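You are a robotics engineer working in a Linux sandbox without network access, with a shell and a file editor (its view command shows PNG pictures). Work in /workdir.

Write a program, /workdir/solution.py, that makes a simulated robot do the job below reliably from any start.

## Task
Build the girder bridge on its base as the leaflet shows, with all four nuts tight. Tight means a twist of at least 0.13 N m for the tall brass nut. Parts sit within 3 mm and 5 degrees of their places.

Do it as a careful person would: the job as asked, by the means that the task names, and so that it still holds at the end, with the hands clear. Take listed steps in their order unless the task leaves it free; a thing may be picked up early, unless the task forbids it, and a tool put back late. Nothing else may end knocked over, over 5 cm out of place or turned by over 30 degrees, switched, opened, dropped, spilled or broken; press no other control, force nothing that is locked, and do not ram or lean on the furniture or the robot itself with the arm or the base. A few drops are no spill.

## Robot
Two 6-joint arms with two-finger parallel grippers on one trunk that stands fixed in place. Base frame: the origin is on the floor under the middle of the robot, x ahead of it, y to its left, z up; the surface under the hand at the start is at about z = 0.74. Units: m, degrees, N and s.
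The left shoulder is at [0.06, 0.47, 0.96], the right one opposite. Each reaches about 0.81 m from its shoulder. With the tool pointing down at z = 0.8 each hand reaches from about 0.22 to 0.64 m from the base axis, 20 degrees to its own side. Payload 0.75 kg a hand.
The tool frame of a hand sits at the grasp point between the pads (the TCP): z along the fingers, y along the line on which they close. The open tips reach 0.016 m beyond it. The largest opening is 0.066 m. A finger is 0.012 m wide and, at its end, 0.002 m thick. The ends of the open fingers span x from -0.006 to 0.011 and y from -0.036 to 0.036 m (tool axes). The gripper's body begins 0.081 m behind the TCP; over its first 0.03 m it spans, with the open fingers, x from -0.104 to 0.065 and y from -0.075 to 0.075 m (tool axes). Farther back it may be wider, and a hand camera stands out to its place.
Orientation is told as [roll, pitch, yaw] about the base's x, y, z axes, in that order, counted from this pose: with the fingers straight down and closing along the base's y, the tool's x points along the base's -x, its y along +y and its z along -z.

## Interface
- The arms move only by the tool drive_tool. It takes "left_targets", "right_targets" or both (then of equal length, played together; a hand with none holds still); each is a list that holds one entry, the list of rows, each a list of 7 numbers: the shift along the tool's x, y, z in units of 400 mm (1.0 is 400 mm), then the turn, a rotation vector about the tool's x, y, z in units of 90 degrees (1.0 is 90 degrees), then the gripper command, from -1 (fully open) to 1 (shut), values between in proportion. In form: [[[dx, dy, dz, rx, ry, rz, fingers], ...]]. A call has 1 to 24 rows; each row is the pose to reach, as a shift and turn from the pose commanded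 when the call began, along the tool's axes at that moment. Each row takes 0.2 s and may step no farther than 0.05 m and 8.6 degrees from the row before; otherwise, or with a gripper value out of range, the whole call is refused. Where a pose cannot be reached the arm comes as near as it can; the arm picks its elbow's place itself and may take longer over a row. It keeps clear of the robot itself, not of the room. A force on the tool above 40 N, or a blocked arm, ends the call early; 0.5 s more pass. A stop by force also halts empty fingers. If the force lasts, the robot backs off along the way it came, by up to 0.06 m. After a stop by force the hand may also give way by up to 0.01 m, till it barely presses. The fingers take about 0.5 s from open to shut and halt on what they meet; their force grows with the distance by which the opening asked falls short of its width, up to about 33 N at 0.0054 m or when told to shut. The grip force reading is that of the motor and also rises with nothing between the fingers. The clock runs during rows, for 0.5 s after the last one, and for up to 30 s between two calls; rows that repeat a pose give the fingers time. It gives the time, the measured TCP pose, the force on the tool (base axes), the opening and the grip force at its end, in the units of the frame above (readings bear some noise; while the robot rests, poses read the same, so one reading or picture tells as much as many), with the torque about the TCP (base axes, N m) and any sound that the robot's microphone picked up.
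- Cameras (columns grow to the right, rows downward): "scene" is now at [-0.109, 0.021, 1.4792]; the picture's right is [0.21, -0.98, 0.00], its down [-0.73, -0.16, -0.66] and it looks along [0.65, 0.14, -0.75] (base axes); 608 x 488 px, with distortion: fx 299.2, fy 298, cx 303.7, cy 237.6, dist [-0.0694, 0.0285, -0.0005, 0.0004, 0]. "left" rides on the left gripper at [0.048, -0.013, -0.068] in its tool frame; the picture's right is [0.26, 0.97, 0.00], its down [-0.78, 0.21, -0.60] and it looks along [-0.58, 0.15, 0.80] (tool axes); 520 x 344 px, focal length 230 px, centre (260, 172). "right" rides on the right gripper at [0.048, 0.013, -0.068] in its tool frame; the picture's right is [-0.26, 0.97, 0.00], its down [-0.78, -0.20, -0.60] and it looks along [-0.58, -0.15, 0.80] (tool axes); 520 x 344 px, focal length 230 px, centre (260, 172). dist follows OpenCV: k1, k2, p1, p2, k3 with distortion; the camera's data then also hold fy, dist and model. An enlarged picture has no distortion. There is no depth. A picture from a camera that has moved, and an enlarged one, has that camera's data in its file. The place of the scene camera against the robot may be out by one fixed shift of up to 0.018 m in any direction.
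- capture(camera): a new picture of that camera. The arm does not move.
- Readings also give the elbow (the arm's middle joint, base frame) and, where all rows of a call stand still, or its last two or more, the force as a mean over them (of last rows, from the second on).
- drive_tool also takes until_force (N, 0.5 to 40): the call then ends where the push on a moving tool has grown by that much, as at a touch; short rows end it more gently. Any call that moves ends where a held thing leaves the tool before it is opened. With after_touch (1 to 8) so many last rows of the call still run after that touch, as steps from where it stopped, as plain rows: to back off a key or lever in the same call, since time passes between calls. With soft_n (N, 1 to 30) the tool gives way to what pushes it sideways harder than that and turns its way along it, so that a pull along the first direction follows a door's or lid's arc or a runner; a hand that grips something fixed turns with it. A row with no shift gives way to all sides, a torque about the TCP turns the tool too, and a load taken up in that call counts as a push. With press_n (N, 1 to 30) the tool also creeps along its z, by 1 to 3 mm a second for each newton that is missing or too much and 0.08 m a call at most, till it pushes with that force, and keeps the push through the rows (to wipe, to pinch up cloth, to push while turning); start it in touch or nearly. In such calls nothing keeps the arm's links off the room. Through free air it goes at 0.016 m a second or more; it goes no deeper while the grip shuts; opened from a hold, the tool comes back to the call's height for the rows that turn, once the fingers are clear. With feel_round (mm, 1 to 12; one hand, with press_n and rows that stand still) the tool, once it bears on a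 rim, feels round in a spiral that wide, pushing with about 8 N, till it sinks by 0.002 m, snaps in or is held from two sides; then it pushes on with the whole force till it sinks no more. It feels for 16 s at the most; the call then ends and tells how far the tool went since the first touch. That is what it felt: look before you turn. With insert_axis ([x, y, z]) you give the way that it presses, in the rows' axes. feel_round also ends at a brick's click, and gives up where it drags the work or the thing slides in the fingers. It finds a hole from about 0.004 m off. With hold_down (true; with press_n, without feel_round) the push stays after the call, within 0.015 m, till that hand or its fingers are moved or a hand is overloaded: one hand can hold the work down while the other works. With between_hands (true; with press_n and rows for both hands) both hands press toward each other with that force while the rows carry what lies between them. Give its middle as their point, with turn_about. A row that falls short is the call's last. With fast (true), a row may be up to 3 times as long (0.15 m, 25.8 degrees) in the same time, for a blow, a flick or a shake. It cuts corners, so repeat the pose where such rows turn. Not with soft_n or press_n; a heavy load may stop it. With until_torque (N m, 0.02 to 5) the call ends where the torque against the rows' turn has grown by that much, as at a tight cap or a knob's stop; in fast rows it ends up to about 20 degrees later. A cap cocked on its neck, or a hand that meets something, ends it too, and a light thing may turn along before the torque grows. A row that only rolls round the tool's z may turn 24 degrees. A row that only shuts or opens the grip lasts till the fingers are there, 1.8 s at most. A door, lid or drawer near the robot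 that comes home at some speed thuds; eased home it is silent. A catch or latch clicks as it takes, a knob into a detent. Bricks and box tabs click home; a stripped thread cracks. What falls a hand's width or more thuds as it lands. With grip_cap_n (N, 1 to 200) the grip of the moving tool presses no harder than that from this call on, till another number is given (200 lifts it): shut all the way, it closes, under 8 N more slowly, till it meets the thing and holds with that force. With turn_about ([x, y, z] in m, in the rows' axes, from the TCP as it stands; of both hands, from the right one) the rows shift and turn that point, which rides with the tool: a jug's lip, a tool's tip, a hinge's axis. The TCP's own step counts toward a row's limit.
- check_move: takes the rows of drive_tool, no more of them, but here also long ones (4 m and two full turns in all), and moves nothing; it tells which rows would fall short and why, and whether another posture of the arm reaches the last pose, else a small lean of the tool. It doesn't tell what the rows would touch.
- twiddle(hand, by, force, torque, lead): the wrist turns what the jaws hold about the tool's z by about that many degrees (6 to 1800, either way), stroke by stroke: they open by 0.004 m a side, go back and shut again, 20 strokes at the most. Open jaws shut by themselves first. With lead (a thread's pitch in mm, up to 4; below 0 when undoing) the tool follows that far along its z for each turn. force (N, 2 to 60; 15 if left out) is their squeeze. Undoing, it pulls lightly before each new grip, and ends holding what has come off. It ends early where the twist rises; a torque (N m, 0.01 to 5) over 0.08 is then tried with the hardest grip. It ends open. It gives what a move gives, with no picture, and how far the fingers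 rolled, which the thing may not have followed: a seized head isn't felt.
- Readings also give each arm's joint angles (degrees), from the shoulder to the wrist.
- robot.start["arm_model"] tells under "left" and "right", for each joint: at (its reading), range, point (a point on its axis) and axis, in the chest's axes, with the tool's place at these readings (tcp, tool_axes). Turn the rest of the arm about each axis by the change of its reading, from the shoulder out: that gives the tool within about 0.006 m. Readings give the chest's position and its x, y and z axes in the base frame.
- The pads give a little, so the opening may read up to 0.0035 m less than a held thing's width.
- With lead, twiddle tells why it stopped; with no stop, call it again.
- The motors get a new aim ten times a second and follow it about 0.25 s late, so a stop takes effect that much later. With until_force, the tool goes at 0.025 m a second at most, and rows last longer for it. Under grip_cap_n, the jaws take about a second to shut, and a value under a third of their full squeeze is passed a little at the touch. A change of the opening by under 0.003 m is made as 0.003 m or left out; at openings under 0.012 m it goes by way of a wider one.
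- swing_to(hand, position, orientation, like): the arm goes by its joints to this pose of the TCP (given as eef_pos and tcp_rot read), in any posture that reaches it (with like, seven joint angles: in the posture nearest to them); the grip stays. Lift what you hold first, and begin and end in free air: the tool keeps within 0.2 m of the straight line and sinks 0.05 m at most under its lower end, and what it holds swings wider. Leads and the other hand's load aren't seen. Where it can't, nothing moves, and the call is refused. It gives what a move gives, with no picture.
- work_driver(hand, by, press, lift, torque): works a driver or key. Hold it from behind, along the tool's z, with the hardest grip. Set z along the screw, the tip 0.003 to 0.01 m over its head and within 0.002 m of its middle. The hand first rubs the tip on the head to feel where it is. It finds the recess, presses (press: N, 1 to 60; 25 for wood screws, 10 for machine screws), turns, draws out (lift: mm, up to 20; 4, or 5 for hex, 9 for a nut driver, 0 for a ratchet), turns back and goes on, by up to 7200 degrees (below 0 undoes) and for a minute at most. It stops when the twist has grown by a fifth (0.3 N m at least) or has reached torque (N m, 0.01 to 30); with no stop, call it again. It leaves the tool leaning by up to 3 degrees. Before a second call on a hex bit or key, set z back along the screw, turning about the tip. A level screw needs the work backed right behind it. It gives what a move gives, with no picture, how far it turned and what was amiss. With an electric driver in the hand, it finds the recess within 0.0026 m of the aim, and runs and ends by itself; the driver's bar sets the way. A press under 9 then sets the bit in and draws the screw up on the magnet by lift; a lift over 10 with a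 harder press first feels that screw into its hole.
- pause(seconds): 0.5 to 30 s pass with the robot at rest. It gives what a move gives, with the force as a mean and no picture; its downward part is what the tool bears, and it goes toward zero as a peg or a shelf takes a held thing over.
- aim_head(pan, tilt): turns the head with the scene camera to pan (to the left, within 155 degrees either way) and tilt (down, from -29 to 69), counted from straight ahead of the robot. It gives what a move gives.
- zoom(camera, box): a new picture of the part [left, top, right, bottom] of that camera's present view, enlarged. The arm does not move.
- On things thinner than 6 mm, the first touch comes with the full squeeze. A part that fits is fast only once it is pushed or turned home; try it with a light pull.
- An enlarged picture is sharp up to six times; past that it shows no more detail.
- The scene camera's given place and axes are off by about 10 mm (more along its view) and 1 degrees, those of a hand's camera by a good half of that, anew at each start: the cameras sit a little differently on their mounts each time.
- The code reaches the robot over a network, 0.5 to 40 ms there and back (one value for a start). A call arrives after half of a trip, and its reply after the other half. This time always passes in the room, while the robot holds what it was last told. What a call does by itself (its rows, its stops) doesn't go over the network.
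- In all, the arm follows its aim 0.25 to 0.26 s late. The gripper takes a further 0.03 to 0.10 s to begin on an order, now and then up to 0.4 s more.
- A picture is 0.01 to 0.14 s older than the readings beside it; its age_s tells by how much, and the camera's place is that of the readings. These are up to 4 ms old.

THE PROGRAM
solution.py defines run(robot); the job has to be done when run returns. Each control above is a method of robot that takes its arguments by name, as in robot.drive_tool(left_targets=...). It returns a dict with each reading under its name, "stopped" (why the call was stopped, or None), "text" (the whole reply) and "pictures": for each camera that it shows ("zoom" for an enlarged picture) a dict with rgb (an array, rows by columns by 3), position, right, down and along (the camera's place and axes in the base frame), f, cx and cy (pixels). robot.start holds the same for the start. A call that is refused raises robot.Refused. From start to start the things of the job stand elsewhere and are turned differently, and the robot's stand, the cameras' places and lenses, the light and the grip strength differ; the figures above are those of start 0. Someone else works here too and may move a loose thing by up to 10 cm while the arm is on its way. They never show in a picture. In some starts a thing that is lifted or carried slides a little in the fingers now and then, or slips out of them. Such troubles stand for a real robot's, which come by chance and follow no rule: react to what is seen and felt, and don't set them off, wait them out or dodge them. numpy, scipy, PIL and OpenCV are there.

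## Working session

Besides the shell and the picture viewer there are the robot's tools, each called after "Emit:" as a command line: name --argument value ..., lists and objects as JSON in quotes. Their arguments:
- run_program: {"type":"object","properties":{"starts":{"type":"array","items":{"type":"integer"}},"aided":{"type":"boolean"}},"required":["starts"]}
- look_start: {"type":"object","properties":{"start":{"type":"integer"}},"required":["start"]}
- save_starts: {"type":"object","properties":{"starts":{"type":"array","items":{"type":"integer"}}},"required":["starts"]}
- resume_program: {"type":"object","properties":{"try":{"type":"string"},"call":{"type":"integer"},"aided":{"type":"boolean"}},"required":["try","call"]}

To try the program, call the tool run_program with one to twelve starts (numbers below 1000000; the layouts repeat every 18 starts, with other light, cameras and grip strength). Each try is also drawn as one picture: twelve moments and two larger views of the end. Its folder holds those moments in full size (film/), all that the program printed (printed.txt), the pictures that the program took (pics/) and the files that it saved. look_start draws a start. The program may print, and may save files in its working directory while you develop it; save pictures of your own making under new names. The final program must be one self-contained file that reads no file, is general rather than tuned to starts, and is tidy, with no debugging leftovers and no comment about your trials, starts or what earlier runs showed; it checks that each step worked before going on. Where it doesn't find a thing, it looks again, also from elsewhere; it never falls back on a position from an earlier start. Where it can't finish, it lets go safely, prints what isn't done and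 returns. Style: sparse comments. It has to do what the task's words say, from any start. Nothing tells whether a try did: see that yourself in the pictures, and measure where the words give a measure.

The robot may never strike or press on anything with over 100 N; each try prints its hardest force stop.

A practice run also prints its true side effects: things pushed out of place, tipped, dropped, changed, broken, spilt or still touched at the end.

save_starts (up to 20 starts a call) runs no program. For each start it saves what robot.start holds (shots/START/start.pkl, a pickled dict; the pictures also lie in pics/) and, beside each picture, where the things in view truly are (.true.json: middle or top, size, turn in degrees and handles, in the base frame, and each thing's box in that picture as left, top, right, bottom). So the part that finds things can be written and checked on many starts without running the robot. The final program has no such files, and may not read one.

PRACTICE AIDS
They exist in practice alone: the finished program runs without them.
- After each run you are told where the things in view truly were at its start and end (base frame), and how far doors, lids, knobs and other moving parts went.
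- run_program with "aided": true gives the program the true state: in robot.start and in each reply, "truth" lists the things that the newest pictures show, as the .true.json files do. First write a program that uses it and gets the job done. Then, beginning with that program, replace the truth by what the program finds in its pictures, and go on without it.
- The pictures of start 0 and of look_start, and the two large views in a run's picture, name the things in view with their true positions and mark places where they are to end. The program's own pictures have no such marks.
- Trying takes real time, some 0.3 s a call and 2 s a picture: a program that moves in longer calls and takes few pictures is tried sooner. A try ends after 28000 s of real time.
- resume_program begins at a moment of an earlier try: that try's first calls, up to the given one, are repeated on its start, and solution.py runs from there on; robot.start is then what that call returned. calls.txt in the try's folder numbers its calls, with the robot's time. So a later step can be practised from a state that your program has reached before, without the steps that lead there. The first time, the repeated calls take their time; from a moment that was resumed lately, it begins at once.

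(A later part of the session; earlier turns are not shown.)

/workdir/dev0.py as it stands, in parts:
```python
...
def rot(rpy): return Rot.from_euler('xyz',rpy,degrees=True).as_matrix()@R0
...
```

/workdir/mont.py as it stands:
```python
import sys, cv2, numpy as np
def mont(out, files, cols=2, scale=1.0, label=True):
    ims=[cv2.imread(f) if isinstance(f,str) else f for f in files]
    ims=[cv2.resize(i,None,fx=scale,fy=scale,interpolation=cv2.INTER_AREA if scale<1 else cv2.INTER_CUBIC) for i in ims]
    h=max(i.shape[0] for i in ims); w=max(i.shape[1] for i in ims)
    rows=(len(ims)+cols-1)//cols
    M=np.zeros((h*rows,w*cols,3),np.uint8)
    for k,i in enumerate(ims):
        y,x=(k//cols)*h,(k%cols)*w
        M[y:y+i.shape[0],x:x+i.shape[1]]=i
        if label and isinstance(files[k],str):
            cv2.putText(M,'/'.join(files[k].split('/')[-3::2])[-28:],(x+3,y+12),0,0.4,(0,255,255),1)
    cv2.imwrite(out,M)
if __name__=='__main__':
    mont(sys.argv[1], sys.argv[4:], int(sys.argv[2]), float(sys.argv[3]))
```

```bash
cd /workdir; cat runs/004_start0/printed.txt | awk '{print NR": "$0}' | head -75 | cut -c1-130; python3 - <<'EOF'
import pickle,numpy as np
L=pickle.load(open('runs/004_start0/log.pkl','rb'))
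n=0
for e in L:
    if e[0]=='go':
        t=[l for l in e[4]['text'].split('\n') if not l.startswith(('left_','right_','clock','chest','head','left joints','right joints'))]
        if t and n<8: print(e[1],e[2],t); n+=1
EOF
```

```text
1: right cmd [ 0.33 -0.4   1.  ] err [ 0.1  1.4 -1. ] [0.4, 0.1, -0.1] None
2: left cmd [0.33 0.4  1.  ] err [ 0.2 -2.9 -1.1] [-0.7, 0.1, 0.1] None
3: left cmd [0.33 0.4  1.  ] err [-0.6 -2.8 -1.2] [-0.8, 0.1, -0.1] None
4: left cmd [0.406 0.327 1.   ] err [-3.1  2.7 -0.6] [-0.8, 0.2, -0.1] None
5: left cmd [0.406 0.327 0.83 ] err [ 2.9 -1.2  2.6] [-0.8, -0.5, 0.1] None
6: left cmd [0.406 0.327 0.92 ] err [-3.9  0.2 -6.5] [-0.3, 1.1, -0.2] None
7: left cmd [0.374 0.354 0.92 ] err [-0.7 -3.3 -0.7] [-0.8, -29.8, -39.6] None
8: left cmd [0.374 0.354 0.819] err [ 3.3 -4.   4.1] [-0.3, -31.1, -39.7] None
9: left cmd [0.374 0.354 0.92 ] err [-5.  -3.4 -5. ] [-1.0, -29.9, -39.9] None
10: left cmd [0.404 0.312 0.92 ] err [-2.4  1.3  0.3] [-0.1, 9.2, -99.1] None
11: left cmd [0.404 0.312 0.829] err [ 3.4 -1.6  4.7] [0.4, 9.3, -99.7] None
12: left cmd [0.404 0.312 0.92 ] err [-3.7  2.1 -6.5] [-1.0, 10.0, -99.8] None
13: left cmd [0.368 0.155 0.92 ] err [-1.2  2.8  1.4] [0.0, 0.2, -0.4] None
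14: left cmd [0.368 0.155 0.83 ] err [ 2.7 -0.5  7. ] [-0.5, -0.4, -0.1] None
15: left cmd [0.368 0.155 0.92 ] err [ -1.6   1.6 -10.2] [0.7, 1.0, -0.2] None
16: left cmd [0.36  0.202 0.92 ] err [-0.6 -3.6  0.2] [0.2, -35.1, -80.3] None
17: left cmd [0.36  0.202 0.815] err [ 2.4 -5.6  4.7] [0.3, -35.8, -80.1] None
18: left cmd [0.36  0.202 0.92 ] err [-5.1 -1.5 -5.4] [-1.0, -34.9, -79.8] None
19: left cmd [0.366 0.14  0.92 ] err [-1.   1.2  1.3] [0.2, 9.6, -99.9] None
20: left cmd [0.366 0.14  0.829] err [ 2.4 -1.4  5. ] [0.6, 9.3, -100.0] None
21: left cmd [0.366 0.14  0.92 ] err [ -1.1   2.8 -10.8] [-0.7, 10.7, -99.7] None
22: left cmd [0.559 0.313 0.92 ] err [-2.3 -1.4 -2.1] [-0.5, 0.3, -0.6] None
23: left cmd [0.559 0.313 0.844] err [ 0.6 -2.2  2.7] [-0.8, -0.1, -0.2] None
24: left cmd [0.559 0.313 0.92 ] err [ -2.9  -1.9 -14.7] [-0.2, 1.8, -0.2] None
25: left cmd [0.503 0.333 0.92 ] err [-1.3 -4.4 -4.5] [-0.7, -44.1, -20.1] None
26: left cmd [0.503 0.333 0.819] err [ 2.3 -1.4  5.7] [-0.7, -45.3, -19.1] None
27: left cmd [0.503 0.333 0.92 ] err [ -4.9  -2.2 -36.1] [-1.2, -44.1, -19.1] None
28: left cmd [0.557 0.298 0.92 ] err [-58.7  32.5 -34.3] [-0.9, -44.0, -20.0] None
29: left cmd [0.557 0.298 0.843] err [ 4.1 12.7  3.9] [-0.8, -44.1, -19.6] None
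30: left cmd [0.557 0.298 0.996] err [-112.4   49.9  -63.6] [-1.6, -44.6, -19.4] None
31: left cmd [0.465 0.025 0.996] err [117.8 232.2 169. ] [-53.2, -34.2, 56.1] None
32: left cmd [0.465 0.025 0.996] err [118.6 232.6 170.2] [-53.3, -34.2, 56.3] None
33: left cmd [0.465 0.025 0.996] err [118.6 232.6 170.2] [-53.3, -34.2, 56.3] None
34: left cmd [0.44  0.108 0.996] err [ 89.5 126.1 112.3] [-77.2, -56.8, 80.5] None
35: left cmd [0.44  0.108 0.943] err [125.2 109.4 129.2] [-77.0, -57.7, 80.1] None
36: left cmd [0.44  0.108 0.943] err [125.2 109.4 129.2] [-77.0, -57.7, 80.1] None
37: left cmd [0.425 0.069 0.943] err [161.2 137.6 162.8] [-83.1, -48.0, 99.6] None
38: left cmd [0.425 0.069 0.89 ] err [200.3 117.6 183.4] [-82.5, -48.0, 99.1] None
39: left cmd [0.425 0.069 0.943] err [165.  130.9 154.9] [-82.6, -48.1, 99.3] None
40: left cmd [0.402 0.012 0.943] err [211.2 164.1 212.4] [-62.0, -24.7, 90.0] None
41: left cmd [0.402 0.012 0.943] err [211.  163.5 211.9] [-61.7, -24.4, 89.9] None
42: left cmd [0.402 0.012 1.003] err [171.9 180.7 180.5] [-61.3, -24.8, 89.8] None
43: left cmd [0.516 0.108 1.003] err [ 27.2 197.8  90.7] [-29.5, -71.6, 13.4] None
44: left cmd [0.516 0.108 1.003] err [ 26.9 197.4  90.6] [-27.6, -71.9, 11.3] None
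45: left cmd [0.516 0.108 1.003] err [ 26.9 197.4  90.6] [-27.6, -71.9, 11.3] None
46: left cmd [0.446 0.122 1.003] err [ 69.3 122.3  93.2] [-100.0, -47.9, 122.1] None
47: left cmd [0.446 0.122 0.885] err [159.7  86.6 142.1] [-99.4, -47.2, 121.8] None
48: left cmd [0.446 0.122 0.92 ] err [139.4  96.4 120.2] [-99.7, -48.2, 122.1] None
49: left cmd [0.271 0.036 0.92 ] err [313.4   9.1 219.9] [-53.8, 7.6, 75.1] None
50: left cmd [0.271 0.036 0.892] err [320.2   4.9 240.1] [-53.8, 7.8, 75.1] None
51: left cmd [0.271 0.036 0.92 ] err [307.2  15.1 216.8] [-53.2, 7.2, 75.4] None
52: left cmd [0.267 0.141 0.92 ] err [245.  -89.1 136.5] [-56.3, -52.0, 55.5] None
53: left cmd [0.267 0.141 0.857] err [ 289.9 -106.9  174.5] [-57.5, -51.9, 56.3] None
54: left cmd [0.33 0.4  1.  ] err [ 100.3 -304.9  -46.3] [-57.3, -21.2, 66.6] None
55: right cmd [ 0.33 -0.4   1.  ] err [-0.6  1.5 -0.8] [0.5, 0.2, 0.0] None
56: right cmd [ 0.479 -0.24   1.   ] err [-3.2 -2.9 -1.2] [0.3, 0.4, 0.2] None
57: right cmd [ 0.479 -0.24   0.819] err [0.9 0.4 3.9] [0.7, -0.4, 0.0] None
58: right cmd [ 0.479 -0.24   0.92 ] err [ -2.5  -1.8 -12.6] [-0.3, 1.4, 0.0] None
59: right cmd [ 0.433 -0.265  0.92 ] err [-0.8  3.9 -1.2] [0.7, -44.4, 29.8] None
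60: right cmd [ 0.433 -0.265  0.8  ] err [  0.8   4.5 114.1] [0.5, -45.3, 29.3] None
61: right cmd [ 0.433 -0.265  0.92 ] err [-3.6 -1.5 99.6] [0.6, -44.0, 29.6] None
62: right cmd [ 0.474 -0.224  0.92 ] err [ -1.2  -3.1 109.1] [0.1, 9.6, 99.3] None
63: right cmd [ 0.474 -0.224  0.818] err [  2.2  -0.9 113. ] [-0.5, 9.5, 99.7] None
64: right cmd [ 0.474 -0.224  0.92 ] err [  1.   -2.6 102.4] [1.0, 10.2, 99.5] None
65: right cmd [ 0.422 -0.067  0.92 ] err [ 23.2 -69.7 110.1] [0.3, 9.9, 42.5] None
66: right cmd [ 0.422 -0.067  0.868] err [ 23.8 -68.8  98.8] [0.3, 10.6, 42.5] None
67: right cmd [ 0.406 -0.088  0.887] err [ 39.9 -70.2 101.7] [0.5, -0.1, 122.3] None
68: right cmd [ 0.406 -0.088  0.92 ] err [ 37.2 -72.7  98.1] [1.1, -0.1, 122.2] None
69: right cmd [ 0.292 -0.107  0.92 ] err [  81.9 -142.8  107.4] [0.4, -20.1, 42.9] None
70: right cmd [ 0.292 -0.107  0.88 ] err [  80.8 -144.3  113.4] [0.3, -21.0, 42.2] None
71: right cmd [ 0.292 -0.107  0.92 ] err [  79.2 -145.2   99.8] [0.5, -19.4, 42.5] None
72: right cmd [ 0.357 -0.109  0.92 ] err [  65.  -102.5  107.8] [0.4, 9.5, 42.3] None
73: right cmd [ 0.357 -0.109  0.873] err [  68.4 -100.   114.7] [0.3, 8.9, 42.3] None
74: right cmd [ 0.34  -0.122  0.892] err [  80.4 -106.1  102.9] [0.4, -0.4, 122.0] None
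75: right cmd [ 0.34  -0.122  0.996] err [  76.4 -109.4  107.3] [-0.1, -0.4, 122.0] None
left [0.50319684 0.33326391 0.92      ] ["left hand out of reach, approached as far as the arm can: row 3 (row 3: the arm can't take that pose from this posture; short by 0.029 m and 0.0 degrees)"]
left [0.5574224  0.29789464 0.92      ] ["left hand out of reach, approached as far as the arm can: row 1 (row 1: the arm can't take that pose from this posture; short by 0.004 m and 7.0 degrees)"]
left [0.27146218 0.03586967 0.89201644] ['left hand out of reach, approached as far as the arm can: row 1 (row 1: the arm is stretched; short by 0.017 m and 0.0 degrees)']
left [0.33 0.4  1.  ] ['left hand out of reach, approached as far as the arm can: row 5 (row 5: joint 6 at its end (1 is at the shoulder); short by 0.03 m and 6.0 degrees)']
right [ 0.43257828 -0.26543031  0.79950742] ["right hand out of reach, approached as far as the arm can: row 1 (row 1: the arm can't take that pose from this posture; short by 0.019 m and 0.0 degrees)"]
right [ 0.42184713 -0.06723795  0.92      ] ['right hand out of reach, approached as far as the arm can: row 8 (row 8: joint 5 at its end (1 is at the shoulder); short by 0.007 m and 4.0 degrees)']
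right [ 0.46404126 -0.07390716  0.99622925] ['right hand out of reach, approached as far as the arm can: row 4 (row 4: the arm is stretched; short by 0.01 m and 2.0 degrees)']
right [ 0.51499262 -0.15768408  1.00290958] ['right hand out of reach, approached as far as the arm can: row 5 (row 5: the arm is stretched; short by 0.004 m and 2.0 degrees)']
```

```bash
cd /workdir; cat > t1.py <<'EOF'
import pickle,numpy as np
from scipy.spatial.transform import Rotation as Rot
from scipy.optimize import least_squares
from dev0 import rot
L=pickle.load(open('runs/004_start0/log.pkl','rb'))
def Rz(a): c,s=np.cos(a),np.sin(a); return np.array([[c,-s,0],[s,c,0],[0,0,1]])
def Ry(a): c,s=np.cos(a),np.sin(a); return np.array([[c,0,s],[0,1,0],[-s,0,c]])
def Rx(a): c,s=np.cos(a),np.sin(a); return np.array([[1,0,0],[0,c,-s],[0,s,c]])
def fk(q,sg,P):
    q=np.radians(q)
    a,b,l2,l3,z0,tx,ty=P
    R1=Rz(-sg*q[0]); R2=R1@Ry(q[1]); p=np.array([0.06,0.47*sg,z0])+R2@[a,0,b]
    R3=R2@Ry(q[2]-np.pi/2); p=p+R3@[l2,0,0]
    R=R3@Rx(-sg*q[3])@Ry(q[4])@Rx(-sg*q[5])
    T=R@np.array([[0,0,1],[0,1,0],[-1,0,0]])
    return p+T@[tx,ty,l3],T
for side,sg in (('left',1),('right',-1)):
    D=[(np.delete(e[-1][side+'_joint angles'],2),np.array(e[-1][side+'_eef_pos']),rot(e[-1][side+'_tcp_rot'])) for e in L if e[0]=='go' and e[1]==side]
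    def res(P): return np.concatenate([fk(q,sg,P)[0]-p for q,p,R in D])
    s=least_squares(res,[0.06,0.3,0.3,0.2,0.96,0,0]); print(s.x.round(5), np.std(s.fun), np.abs(s.fun).max())
    print(np.max([Rot.from_matrix(fk(q,sg,s.x)[1].T@R).magnitude() for q,p,R in D])*57.3)
    # camera in tool
    C=[]
    for e in L:
        if e[0]=='pic' and e[1]==side and side in e[3]['pictures']:
            r=e[3];c=r['pictures'][side];R=rot(r[side+'_tcp_rot'])
            C.append(np.r_[R.T@(c['position']-r[side+'_eef_pos']),R.T@c['right'],R.T@c['down'],R.T@c['along']])
    print(np.mean(C,0).round(4),np.std(C,0).round(4)); print({k:v for k,v in c.items() if k!='rgb'})
e=[e for e in L if e[0]=='pic' and 'zoom' in e[3]['pictures'] and e[1]=='left'][0]
print(e[3].keys(), e[3]['text'],{k:v if k!='rgb' else v.shape for k,v in e[3]['pictures']['zoom'].items()})
for s in range(18):
    d=pickle.load(open(f'shots/{s}/start.pkl','rb')); print(s,[(k,v['f'],v['cx'],v['cy'],v['rgb'].shape[:2],'dist' in v) for k,v in d['pictures'].items()], np.round(d['arm_model']['left']['point'][1],3), (rot(d['left_tcp_rot']).T@(d['pictures']['left']['position']-d['left_eef_pos'])).round(4))
EOF
python3 t1.py
```

```text
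[ 5.9770e-02  2.9992e-01  2.9983e-01  1.9973e-01  9.6013e-01 -8.0000e-05
 -4.0000e-05] 0.00024201251975286117 0.0007512437235021527
0.19130874313472515Traceback (most recent call last):
  File "/workdir/t1.py", line 26, in <module>
    r=e[3];c=r['pictures'][side];R=rot(r[side+'_tcp_rot'])
                                       ~^^^^^^^^^^^^^^^^^
KeyError: 'left_tcp_rot'
```

```bash
cd /workdir; python3 - <<'EOF'
s=open('t1.py').read()
s=s.replace("""    for e in L:
        if e[0]=='pic' and e[1]==side and side in e[3]['pictures']:
            r=e[3];c=r['pictures'][side];""","""    for e in L:
        if e[0]=='go': r=e[-1]
        if e[0]=='pic' and e[1]==side and side in e[3]['pictures']:
            c=e[3]['pictures'][side];""")
open('t1.py','w').write(s)
EOF
python3 t1.py
```

```text
[ 5.9770e-02  2.9992e-01  2.9983e-01  1.9973e-01  9.6013e-01 -8.0000e-05
 -4.0000e-05] 0.00024201251975286117 0.0007512437235021527
0.19130874313472515
[ 4.740e-02 -1.170e-02 -6.820e-02  2.562e-01  9.666e-01 -6.000e-04
 -7.756e-01  2.052e-01 -5.969e-01 -5.769e-01  1.534e-01  8.023e-01] [0.0002 0.0002 0.0001 0.0008 0.0002 0.0008 0.0004 0.0008 0.0006 0.0006
 0.0008 0.0004]
{'position': array([0.4772, 0.0074, 1.0227]), 'right': array([-0.1636,  0.6909, -0.7042]), 'down': array([-0.3094,  0.6419,  0.7016]), 'along': array([0.9368, 0.3327, 0.1088]), 'f': 229.5, 'cx': 260.0, 'cy': 172.0, 'age_s': 0.053}
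[ 5.9600e-02  3.0009e-01  2.9989e-01  1.9977e-01  9.6002e-01 -6.0000e-05
 -2.0000e-05] 0.00023808483116383847 0.0006728061149172404
0.23276811533994127
[ 4.680e-02  1.270e-02 -6.720e-02 -2.548e-01  9.670e-01 -8.000e-04
 -7.756e-01 -2.049e-01 -5.971e-01 -5.775e-01 -1.515e-01  8.022e-01] [0.0002 0.0002 0.0002 0.0005 0.0001 0.001  0.0002 0.0007 0.0004 0.0004
 0.001  0.0003]
{'position': array([ 0.4736, -0.2179,  1.1643]), 'right': array([-0.9929,  0.0821,  0.0856]), 'down': array([0.1173, 0.5756, 0.8092]), 'along': array([ 0.0172,  0.8136, -0.5812]), 'f': 229.5, 'cx': 260.0, 'cy': 172.0, 'age_s': 0.029}
dict_keys(['stopped', 'text', '2.50 times; it has an f, cx and cy of its own', 'pictures']) 2.50 times; it has an f, cx and cy of its own {'position': array([0.3606, 0.3149, 0.9004]), 'right': array([-0.2586,  0.9659, -0.0146]), 'down': array([0.77  , 0.2152, 0.6006]), 'along': array([ 0.5833,  0.144 , -0.7994]), 'f': 573.8, 'cx': 260.0, 'cy': 364.5, 'age_s': 0.049, 'rgb': (344, 520, 3)}
0 [('scene', 299.2, 303.7, 237.6, (488, 608), True), ('right', 229.5, 260.0, 172.0, (344, 520), False), ('left', 229.5, 260.0, 172.0, (344, 520), False)] [0.06 0.47 0.  ] [ 0.0474 -0.0118 -0.0684]
1 [('scene', 252.3, 303.7, 237.6, (488, 608), True), ('right', 229.5, 260.0, 172.0, (344, 520), False), ('left', 229.5, 260.0, 172.0, (344, 520), False)] [0.06 0.47 0.  ] [ 0.0473 -0.0119 -0.0684]
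2 [('scene', 302.8, 303.7, 237.6, (488, 608), True), ('right', 229.5, 260.0, 172.0, (344, 520), False), ('left', 229.5, 260.0, 172.0, (344, 520), False)] [0.06 0.47 0.  ] [ 0.047  -0.0117 -0.0679]
3 [('scene', 294.2, 303.7, 237.6, (488, 608), True), ('right', 229.5, 260.0, 172.0, (344, 520), False), ('left', 229.5, 260.0, 172.0, (344, 520), False)] [0.06 0.47 0.  ] [ 0.0476 -0.0116 -0.068 ]
4 [('scene', 291.4, 303.7, 237.6, (488, 608), True), ('right', 229.5, 260.0, 172.0, (344, 520), False), ('left', 229.5, 260.0, 172.0, (344, 520), False)] [0.06 0.47 0.  ] [ 0.0477 -0.0115 -0.0683]
5 [('scene', 323.6, 303.7, 237.6, (488, 608), True), ('right', 229.5, 260.0, 172.0, (344, 520), False), ('left', 229.5, 260.0, 172.0, (344, 520), False)] [0.06 0.47 0.  ] [ 0.0473 -0.0118 -0.0682]
6 [('scene', 288.7, 303.7, 237.6, (488, 608), True), ('right', 229.5, 260.0, 172.0, (344, 520), False), ('left', 229.5, 260.0, 172.0, (344, 520), False)] [0.06 0.47 0.  ] [ 0.0474 -0.0118 -0.0679]
7 [('scene', 249.4, 303.7, 237.6, (488, 608), True), ('right', 229.5, 260.0, 172.0, (344, 520), False), ('left', 229.5, 260.0, 172.0, (344, 520), False)] [0.06 0.47 0.  ] [ 0.0475 -0.0113 -0.0685]
8 [('scene', 254.1, 303.7, 237.6, (488, 608), True), ('right', 229.5, 260.0, 172.0, (344, 520), False), ('left', 229.5, 260.0, 172.0, (344, 520), False)] [0.06 0.47 0.  ] [ 0.0473 -0.0116 -0.0681]
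9 [('scene', 318.4, 303.7, 237.6, (488, 608), True), ('right', 229.5, 260.0, 172.0, (344, 520), False), ('left', 229.5, 260.0, 172.0, (344, 520), False)] [0.06 0.47 0.  ] [ 0.0471 -0.0121 -0.0682]
10 [('scene', 298.3, 303.7, 237.6, (488, 608), True), ('right', 229.5, 260.0, 172.0, (344, 520), False), ('left', 229.5, 260.0, 172.0, (344, 520), False)] [0.06 0.47 0.  ] [ 0.0474 -0.0115 -0.0688]
11 [('scene', 246.2, 303.7, 237.6, (488, 608), True), ('right', 229.5, 260.0, 172.0, (344, 520), False), ('left', 229.5, 260.0, 172.0, (344, 520), False)] [0.06 0.47 0.  ] [ 0.0471 -0.0119 -0.0681]
12 [('scene', 337.4, 303.7, 237.6, (488, 608), True), ('right', 229.5, 260.0, 172.0, (344, 520), False), ('left', 229.5, 260.0, 172.0, (344, 520), False)] [0.06 0.47 0.  ] [ 0.0471 -0.0114 -0.0679]
13 [('scene', 261.0, 303.7, 237.6, (488, 608), True), ('right', 229.5, 260.0, 172.0, (344, 520), False), ('left', 229.5, 260.0, 172.0, (344, 520), False)] [0.06 0.47 0.  ] [ 0.0476 -0.0117 -0.0682]
14 [('scene', 275.9, 303.7, 237.6, (488, 608), True), ('right', 229.5, 260.0, 172.0, (344, 520), False), ('left', 229.5, 260.0, 172.0, (344, 520), False)] [0.06 0.47 0.  ] [ 0.0471 -0.0117 -0.068 ]
15 [('scene', 265.3, 303.7, 237.6, (488, 608), True), ('right', 229.5, 260.0, 172.0, (344, 520), False), ('left', 229.5, 260.0, 172.0, (344, 520), False)] [0.06 0.47 0.  ] [ 0.0474 -0.0118 -0.0682]
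16 [('scene', 262.5, 303.7, 237.6, (488, 608), True), ('right', 229.5, 260.0, 172.0, (344, 520), False), ('left', 229.5, 260.0, 172.0, (344, 520), False)] [0.06 0.47 0.  ] [ 0.0476 -0.0115 -0.0682]
17 [('scene', 251.7, 303.7, 237.6, (488, 608), True), ('right', 229.5, 260.0, 172.0, (344, 520), False), ('left', 229.5, 260.0, 172.0, (344, 520), False)] [0.06 0.47 0.  ] [ 0.0475 -0.0118 -0.0683]
```

```bash
cd /workdir; cat > kin.py <<'EOF'
import numpy as np
from scipy.spatial.transform import Rotation as Rot

DEG = np.pi / 180
DOWN = np.diag([-1.0, 1.0, -1.0])
UPPER, FORE, TOOL = np.hypot(0.06, 0.3), 0.3, 0.1998
KINK = np.arctan2(0.06, 0.3)
LOW = np.array([-175, -104, 12, -175, 0, -175]) * DEG
HIGH = np.array([175, 70, 178, 175, 126, 175]) * DEG
FLANGE = np.array([[0.0, 0, 1], [0, 1, 0], [-1, 0, 0]])


def spin(axis, angle):
    c, s = np.cos(angle), np.sin(angle)
    i, j = (axis + 1) % 3, (axis + 2) % 3
    R = np.zeros(np.shape(angle) + (3, 3))
    R[..., axis, axis] = 1
    R[..., i, i] = R[..., j, j] = c
    R[..., j, i], R[..., i, j] = s, -s
    return R


def pose(R=np.eye(3), p=(0, 0, 0)):
    R, p = np.asarray(R, float), np.asarray(p, float)
    T = np.zeros(np.broadcast_shapes(R.shape[:-2], p.shape[:-1]) + (4, 4))
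    T[..., :3, :3], T[..., :3, 3], T[..., 3, 3] = R, p, 1
    return T


def inv(T):
    Rt = np.swapaxes(T[..., :3, :3], -1, -2)
    return pose(Rt, -(Rt @ T[..., :3, 3:])[..., 0])


def apply(T, P):
    return P @ np.swapaxes(T[..., :3, :3], -1, -2) + T[..., None, :3, 3] if np.ndim(P) > 1 else T[..., :3, :3] @ P + T[..., :3, 3]


def rpy(a):
    return Rot.from_euler('xyz', a, degrees=True).as_matrix() @ DOWN


def forward(q, sg):
    q = np.asarray(q)
    R = spin(2, -sg * q[..., 0]) @ spin(1, q[..., 1])
    p = np.array([0.06, 0.47 * sg, 0.96]) + R @ [0.06, 0, 0.3]
    R = R @ spin(1, q[..., 2] - np.pi / 2)
    p = p + FORE * R[..., 0]
    R = R @ spin(0, -sg * q[..., 3]) @ spin(1, q[..., 4]) @ spin(0, -sg * q[..., 5]) @ FLANGE
    return pose(R, p + TOOL * R[..., 2])


def inverse(T, sg):
    w = T[..., :3, 3] - TOOL * T[..., :3, 2] - [0.06, 0.47 * sg, 0.96]
    r = np.hypot(w[..., 0], w[..., 1])
    d = np.hypot(r, w[..., 2])
    with np.errstate(invalid='ignore'):
        a = np.arccos((UPPER ** 2 + d * d - FORE ** 2) / (2 * UPPER * d))
        g = np.arccos((UPPER ** 2 + FORE ** 2 - d * d) / (2 * UPPER * FORE))
    az = np.arctan2(w[..., 1], w[..., 0])
    q2 = np.pi / 2 - np.arctan2(w[..., 2], r) - a - KINK
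    q3 = np.pi + KINK - g
    M = np.swapaxes(spin(2, az) @ spin(1, q2 + q3 - np.pi / 2), -1, -2) @ T[..., :3, :3] @ FLANGE.T
    q5 = np.arccos(np.clip(M[..., 0, 0], -1, 1))
    q4 = np.arctan2(M[..., 1, 0], -M[..., 2, 0])
    q6 = np.arctan2(M[..., 0, 1], M[..., 0, 2])
    return np.stack([-sg * az, q2, q3, -sg * q4, q5, -sg * q6], -1)
EOF
cat > dev1.py <<'EOF'
from kin import *
import pickle,time
CAM={'left':(np.array([0.0474,-0.0117,-0.0682]),np.array([[0.2562,0.9666,0],[-0.7756,0.2052,-0.5969],[-0.5769,0.1534,0.8023]])),
     'right':(np.array([0.0474,0.0117,-0.0682]),np.array([[-0.2562,0.9666,0],[-0.7756,-0.2052,-0.5969],[-0.5769,-0.1534,0.8023]]))}
LOG=[]
class A:
    def __init__(s,robot,side):
        s.r=robot;s.side=side;s.sg=1 if side=='left' else -1;s.last=robot.start;s.g=-1
        s.q=inverse(s.read(),s.sg)
    def read(s): return pose(rpy(s.last[s.side+'_tcp_rot']),s.last[s.side+'_eef_pos'])
    def ok(s,q): return bool(np.all((q>LOW+[0,0,.1,0,.2,0])&(q<HIGH-0.02)))
    def rows(s,qs,g=None,**kw):
        if g is not None: s.g=g
        for i in range(0,len(qs),24):
            T0=inv(forward(s.q,s.sg)); rows=[]
            for q in qs[i:i+24]:
                D=T0@forward(q,s.sg); rows.append([*(D[:3,3]/0.4),*(Rot.from_matrix(D[:3,:3]).as_rotvec()/(np.pi/2)),s.g])
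            r=s.r.drive_tool(**{s.side+'_targets':[rows]},**kw); q0=s.q; s.q=np.array(q); s.last=r
            LOG.append(('go',s.side,q0,np.array(qs[i:i+24]),r))
            if r['stopped'] or 'reach' in r['text']: print('!!',r['stopped'],r['text'][-300:])
        return r
    def via(s,wps,hold=0,g=None,step=0.04,**kw):
        qs=[];q0=s.q
        for q in wps:
            P=forward(np.linspace(q0,q,21),s.sg)
            d=np.linalg.norm(np.diff(P[:,:3,3],axis=0),axis=1).max()*20
            w=(Rot.from_matrix(P[:-1,:3,:3]).inv()*Rot.from_matrix(P[1:,:3,:3])).magnitude().max()*20
            n=int(np.ceil(max(d/step,w/(8*DEG),np.abs(q-q0).max()/(10*DEG),1e-6)))
            qs+=list(np.linspace(q0,q,n+1)[1:]);q0=q
        return s.rows(qs+[qs[-1]]*hold,g,**kw)
    def up(s,q):
        q=q.copy()
        while forward(q,s.sg)[2,3]<0.93: q[1]-=0.02
        return q
    def go(s,p,a,hold=2,direct=False,**kw):
        q=inverse(pose(rpy(a),p),s.sg)
        if not s.ok(q): print('skip',p,a,np.round(q/DEG)); return None
        return s.via([q] if direct else [s.up(s.q),s.up(q),q],hold,**kw)
    def look(s,t,dist,a,px=(260,95),z=(2,),tag=''):
        o,ax=CAM[s.side]; ray=ax.T@np.array([(px[0]-260)/230,(px[1]-172)/230,1]); ray/=np.linalg.norm(ray)
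        p=np.array(t)-rpy(a)@(o+dist*ray)
        if s.go(p,a) is None: return
        s.pics(z,tag,px)
    def pics(s,z,tag,px=(260,95)):
        r=s.r.capture(camera=s.side); LOG.append(('pic',s.side,tag,r))
        for k in z:
            w,h=260/k,172/k
            u=min(max(px[0],w),520-w); v=min(max(px[1],h),344-h)
            r=s.r.zoom(camera=s.side,box=[u-w,v-h,u+w,v+h]); LOG.append(('pic',s.side,tag,r))
EOF
python3 - <<'EOF'
from kin import *
q=np.array([30,20,80,40,50,-70])*DEG
for sg in (1,-1): print(inverse(forward(q,sg),sg)/DEG)
EOF
cat > solution.py <<'EOF'
import sys; sys.path.insert(0,'/workdir')
from dev1 import *
def run(robot):
    L=A(robot,'left');R=A(robot,'right')
    R.go([0.33,-0.4,1.0],[0,0,0]); L.go([0.33,0.4,1.0],[0,0,0])
    LOG.append(('pic','scene','all',robot.capture(camera='scene')))
    for box in ([305,195,415,283],[215,195,325,300],[280,250,420,330],[380,200,470,330],[250,170,350,250]):
        LOG.append(('pic','scene','all',robot.zoom(camera='scene', box=box)))
    for a in ([0,0,0],[0,-25,-20],[0,-35,-70]):
        L.look([0.559,0.312,0.76],0.16,a,tag='pier',z=(5,))
    for d,a in ((0.3,[0,-10,-45]),(0.3,[0,-35,-60]),(0.25,[0,-40,-45]),(0.28,[0,-30,-20]),(0.33,[0,-20,-90]),(0.28,[0,-20,-45]),(0.33,[0,-30,-75]),(0.35,[15,-25,-45]),(0.35,[-15,-25,-45])):
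        L.look([0.528,-0.025,0.78],d,a,tag='base',z=(1.6,))
    L.look([0.49,0.076,0.845],0.15,[0,-40,-45],tag='tip',z=(6,))
    L.look([0.284,0.038,0.77],0.2,[0,0,0],tag='truss',z=(1.5,4))
    L.look([0.284,0.11,0.77],0.17,[0,-20,-60],tag='truss',z=(3,))
    L.look([0.284,0.11,0.77],0.2,[0,0,-150],tag='truss',z=(3,))
    L.go([0.33,0.4,1.0],[0,0,0])
    for a in ([0,0,0],[0,-25,60],[0,10,100]):
        R.look([0.476,-0.239,0.745],0.15,a,tag='nut',z=(6,))
    for d,a in ((0.2,[0,10,0]),(0.22,[0,0,80])):
        R.look([0.413,-0.07,0.746],d,a,tag='deck',z=(1.5,3))
    for d,a in ((0.2,[0,-20,0]),(0.18,[0,10,0]),(0.2,[0,0,80])):
        R.look([0.345,-0.11,0.77],d,a,tag='truss',z=(1.5,3))
    for d,a in ((0.3,[0,-10,45]),(0.3,[0,-35,60]),(0.25,[0,-40,45]),(0.28,[0,-30,20]),(0.33,[0,-20,90]),(0.28,[0,-20,45]),(0.33,[0,-30,75]),(0.35,[15,-25,45]),(0.35,[-15,-25,45])):
        R.look([0.528,-0.025,0.78],d,a,tag='base',z=(1.6,))
    # gripper seen by the other hand
    R.go([0.33,-0.3,1.0],[0,0,0])
    for yaw,g in ((0,-1),(-90,-1),(0,1)):
        L.go([0.33,0.08,0.93],[0,0,yaw],g=g)
        R.go([0.33,-0.13,0.97],[0,-54,90]); R.pics((),'grip')
        L.pics((3,),'own',(260,160))
    pickle.dump(LOG,open('log.pkl','wb'))
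EOF
```

```text
[ 30.  20.  80.  40.  50. -70.]
[ 30.  20.  80.  40.  50. -70.]
```

Emit:
run_program --starts '[0]'

```text
start 0: the program ran to its end; ended at 137 s after 127 calls; force stops 0; side effects: none; picture: runs/005_start0/film.png
truly, at the start (base frame, m): bridge base middle [0.528, -0.025, 0.798], turned -90.0 degrees; cream pier middle [0.651, 0.213, 0.758], turned 172.0 degrees; cream pier middle [0.695, 0.276, 0.758], turned -94.0 degrees; cream pier middle [0.559, 0.312, 0.758], turned -140.0 degrees; cream pier middle [0.624, 0.13, 0.758], turned 175.0 degrees; green cross girder middle [0.527, 0.168, 0.75], turned 3.0 degrees; green cross girder middle [0.368, 0.154, 0.75], turned -14.0 degrees; blue bridge deck middle [0.413, -0.025, 0.746], turned -90.0 degrees; red side truss middle [0.352, -0.072, 0.77], turned 83.0 degrees; red side truss middle [0.284, 0.038, 0.77], turned 91.0 degrees; yellow top tie middle [0.3, 0.303, 0.746], turned -102.0 degrees; yellow top tie middle [0.406, 0.326, 0.746], turned -105.0 degrees; yellow top tie middle [0.744, 0.364, 0.746], turned 18.0 degrees; yellow top tie middle [0.351, 0.269, 0.746], turned -88.0 degrees; tall brass nut middle [0.476, -0.239, 0.745], turned 135.0 degrees; tall brass nut middle [0.542, -0.232, 0.745], turned -141.0 degrees
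truly, at the end (base frame, m): bridge base middle [0.528, -0.025, 0.798], turned -90.0 degrees; cream pier middle [0.651, 0.213, 0.758], turned 172.0 degrees; cream pier middle [0.695, 0.276, 0.758], turned -94.0 degrees; cream pier middle [0.559, 0.312, 0.758], turned -140.0 degrees; cream pier middle [0.624, 0.13, 0.758], turned 175.0 degrees; green cross girder middle [0.527, 0.168, 0.75], turned 3.0 degrees; green cross girder middle [0.368, 0.154, 0.75], turned -14.0 degrees; blue bridge deck middle [0.413, -0.025, 0.746], turned -90.0 degrees; red side truss middle [0.352, -0.072, 0.77], turned 83.0 degrees; red side truss middle [0.284, 0.038, 0.77], turned 91.0 degrees; yellow top tie middle [0.3, 0.303, 0.746], turned -102.0 degrees; yellow top tie middle [0.406, 0.326, 0.746], turned -105.0 degrees; yellow top tie middle [0.744, 0.364, 0.746], turned 18.0 degrees; yellow top tie middle [0.351, 0.269, 0.746], turned -88.0 degrees; tall brass nut middle [0.476, -0.239, 0.745], turned 135.0 degrees; tall brass nut middle [0.542, -0.232, 0.745], turned -141.0 degrees
skip [0.4627648  0.02270429 0.98615103] [0, -10, -45] [48. nan nan nan nan nan]
```

```bash
cd /workdir; cat > t2.py <<'EOF'
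import pickle,numpy as np,cv2
from mont import mont
P=[]
for run,n in (('004',12),('005',999)):
    L=pickle.load(open(f'runs/{run}_start0/log.pkl','rb'))
    for e in L:
        if e[0]=='go': r=e[-1]
        if e[0]=='pic' and (run=='005' or e[2] in('tie','girder')):
            for k,c in e[3]['pictures'].items(): P.append((e[1],e[2],k,c,r))
pickle.dump(P,open('geo.pkl','wb'))
print([(i,p[1],p[2][0]) for i,p in enumerate(P)])
def im(i):
    a=P[i][3]['rgb'][...,::-1].copy(); cv2.putText(a,str(i),(5,20),0,0.6,(0,255,255),2); return a
sel=lambda tags,k='zoom':[im(i) for i,p in enumerate(P) if p[1] in tags and p[2]==k]
mont('v/a.png',sel(('tie','girder','pier','nut')),3)
mont('v/b.png',sel(('truss','tip')),3)
mont('v/c.png',[im(i) for i,p in enumerate(P) if p[1] in ('grip','own')],3)
EOF
python3 t2.py
```

```text
[(0, 'tie', 'l'), (1, 'tie', 'z'), (2, 'tie', 'l'), (3, 'tie', 'z'), (4, 'tie', 'l'), (5, 'tie', 'z'), (6, 'girder', 'l'), (7, 'girder', 'z'), (8, 'girder', 'l'), (9, 'girder', 'z'), (10, 'girder', 'l'), (11, 'girder', 'z'), (12, 'all', 's'), (13, 'all', 'z'), (14, 'all', 'z'), (15, 'all', 'z'), (16, 'all', 'z'), (17, 'all', 'z'), (18, 'pier', 'l'), (19, 'pier', 'z'), (20, 'pier', 'l'), (21, 'pier', 'z'), (22, 'pier', 'l'), (23, 'pier', 'z'), (24, 'base', 'l'), (25, 'base', 'z'), (26, 'base', 'l'), (27, 'base', 'z'), (28, 'base', 'l'), (29, 'base', 'z'), (30, 'base', 'l'), (31, 'base', 'z'), (32, 'base', 'l'), (33, 'base', 'z'), (34, 'base', 'l'), (35, 'base', 'z'), (36, 'base', 'l'), (37, 'base', 'z'), (38, 'base', 'l'), (39, 'base', 'z'), (40, 'tip', 'l'), (41, 'tip', 'z'), (42, 'truss', 'l'), (43, 'truss', 'z'), (44, 'truss', 'z'), (45, 'truss', 'l'), (46, 'truss', 'z'), (47, 'truss', 'l'), (48, 'truss', 'z'), (49, 'nut', 'r'), (50, 'nut', 'z'), (51, 'nut',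 'r'), (52, 'nut', 'z'), (53, 'nut', 'r'), (54, 'nut', 'z'), (55, 'deck', 'r'), (56, 'deck', 'z'), (57, 'deck', 'z'), (58, 'deck', 'r'), (59, 'deck', 'z'), (60, 'deck', 'z'), (61, 'truss', 'r'), (62, 'truss', 'z'), (63, 'truss', 'z'), (64, 'truss', 'r'), (65, 'truss', 'z'), (66, 'truss', 'z'), (67, 'truss', 'r'), (68, 'truss', 'z'), (69, 'truss', 'z'), (70, 'base', 'r'), (71, 'base', 'z'), (72, 'base', 'r'), (73, 'base', 'z'), (74, 'base', 'r'), (75, 'base', 'z'), (76, 'base', 'r'), (77, 'base', 'z'), (78, 'base', 'r'), (79, 'base', 'z'), (80, 'base', 'r'), (81, 'base', 'z'), (82, 'base', 'r'), (83, 'base', 'z'), (84, 'base', 'r'), (85, 'base', 'z'), (86, 'base', 'r'), (87, 'base', 'z'), (88, 'grip', 'r'), (89, 'own', 'l'), (90, 'own', 'z'), (91, 'grip', 'r'), (92, 'own', 'l'), (93, 'own', 'z'), (94, 'grip', 'r'), (95, 'own', 'l'), (96, 'own', 'z')]
```

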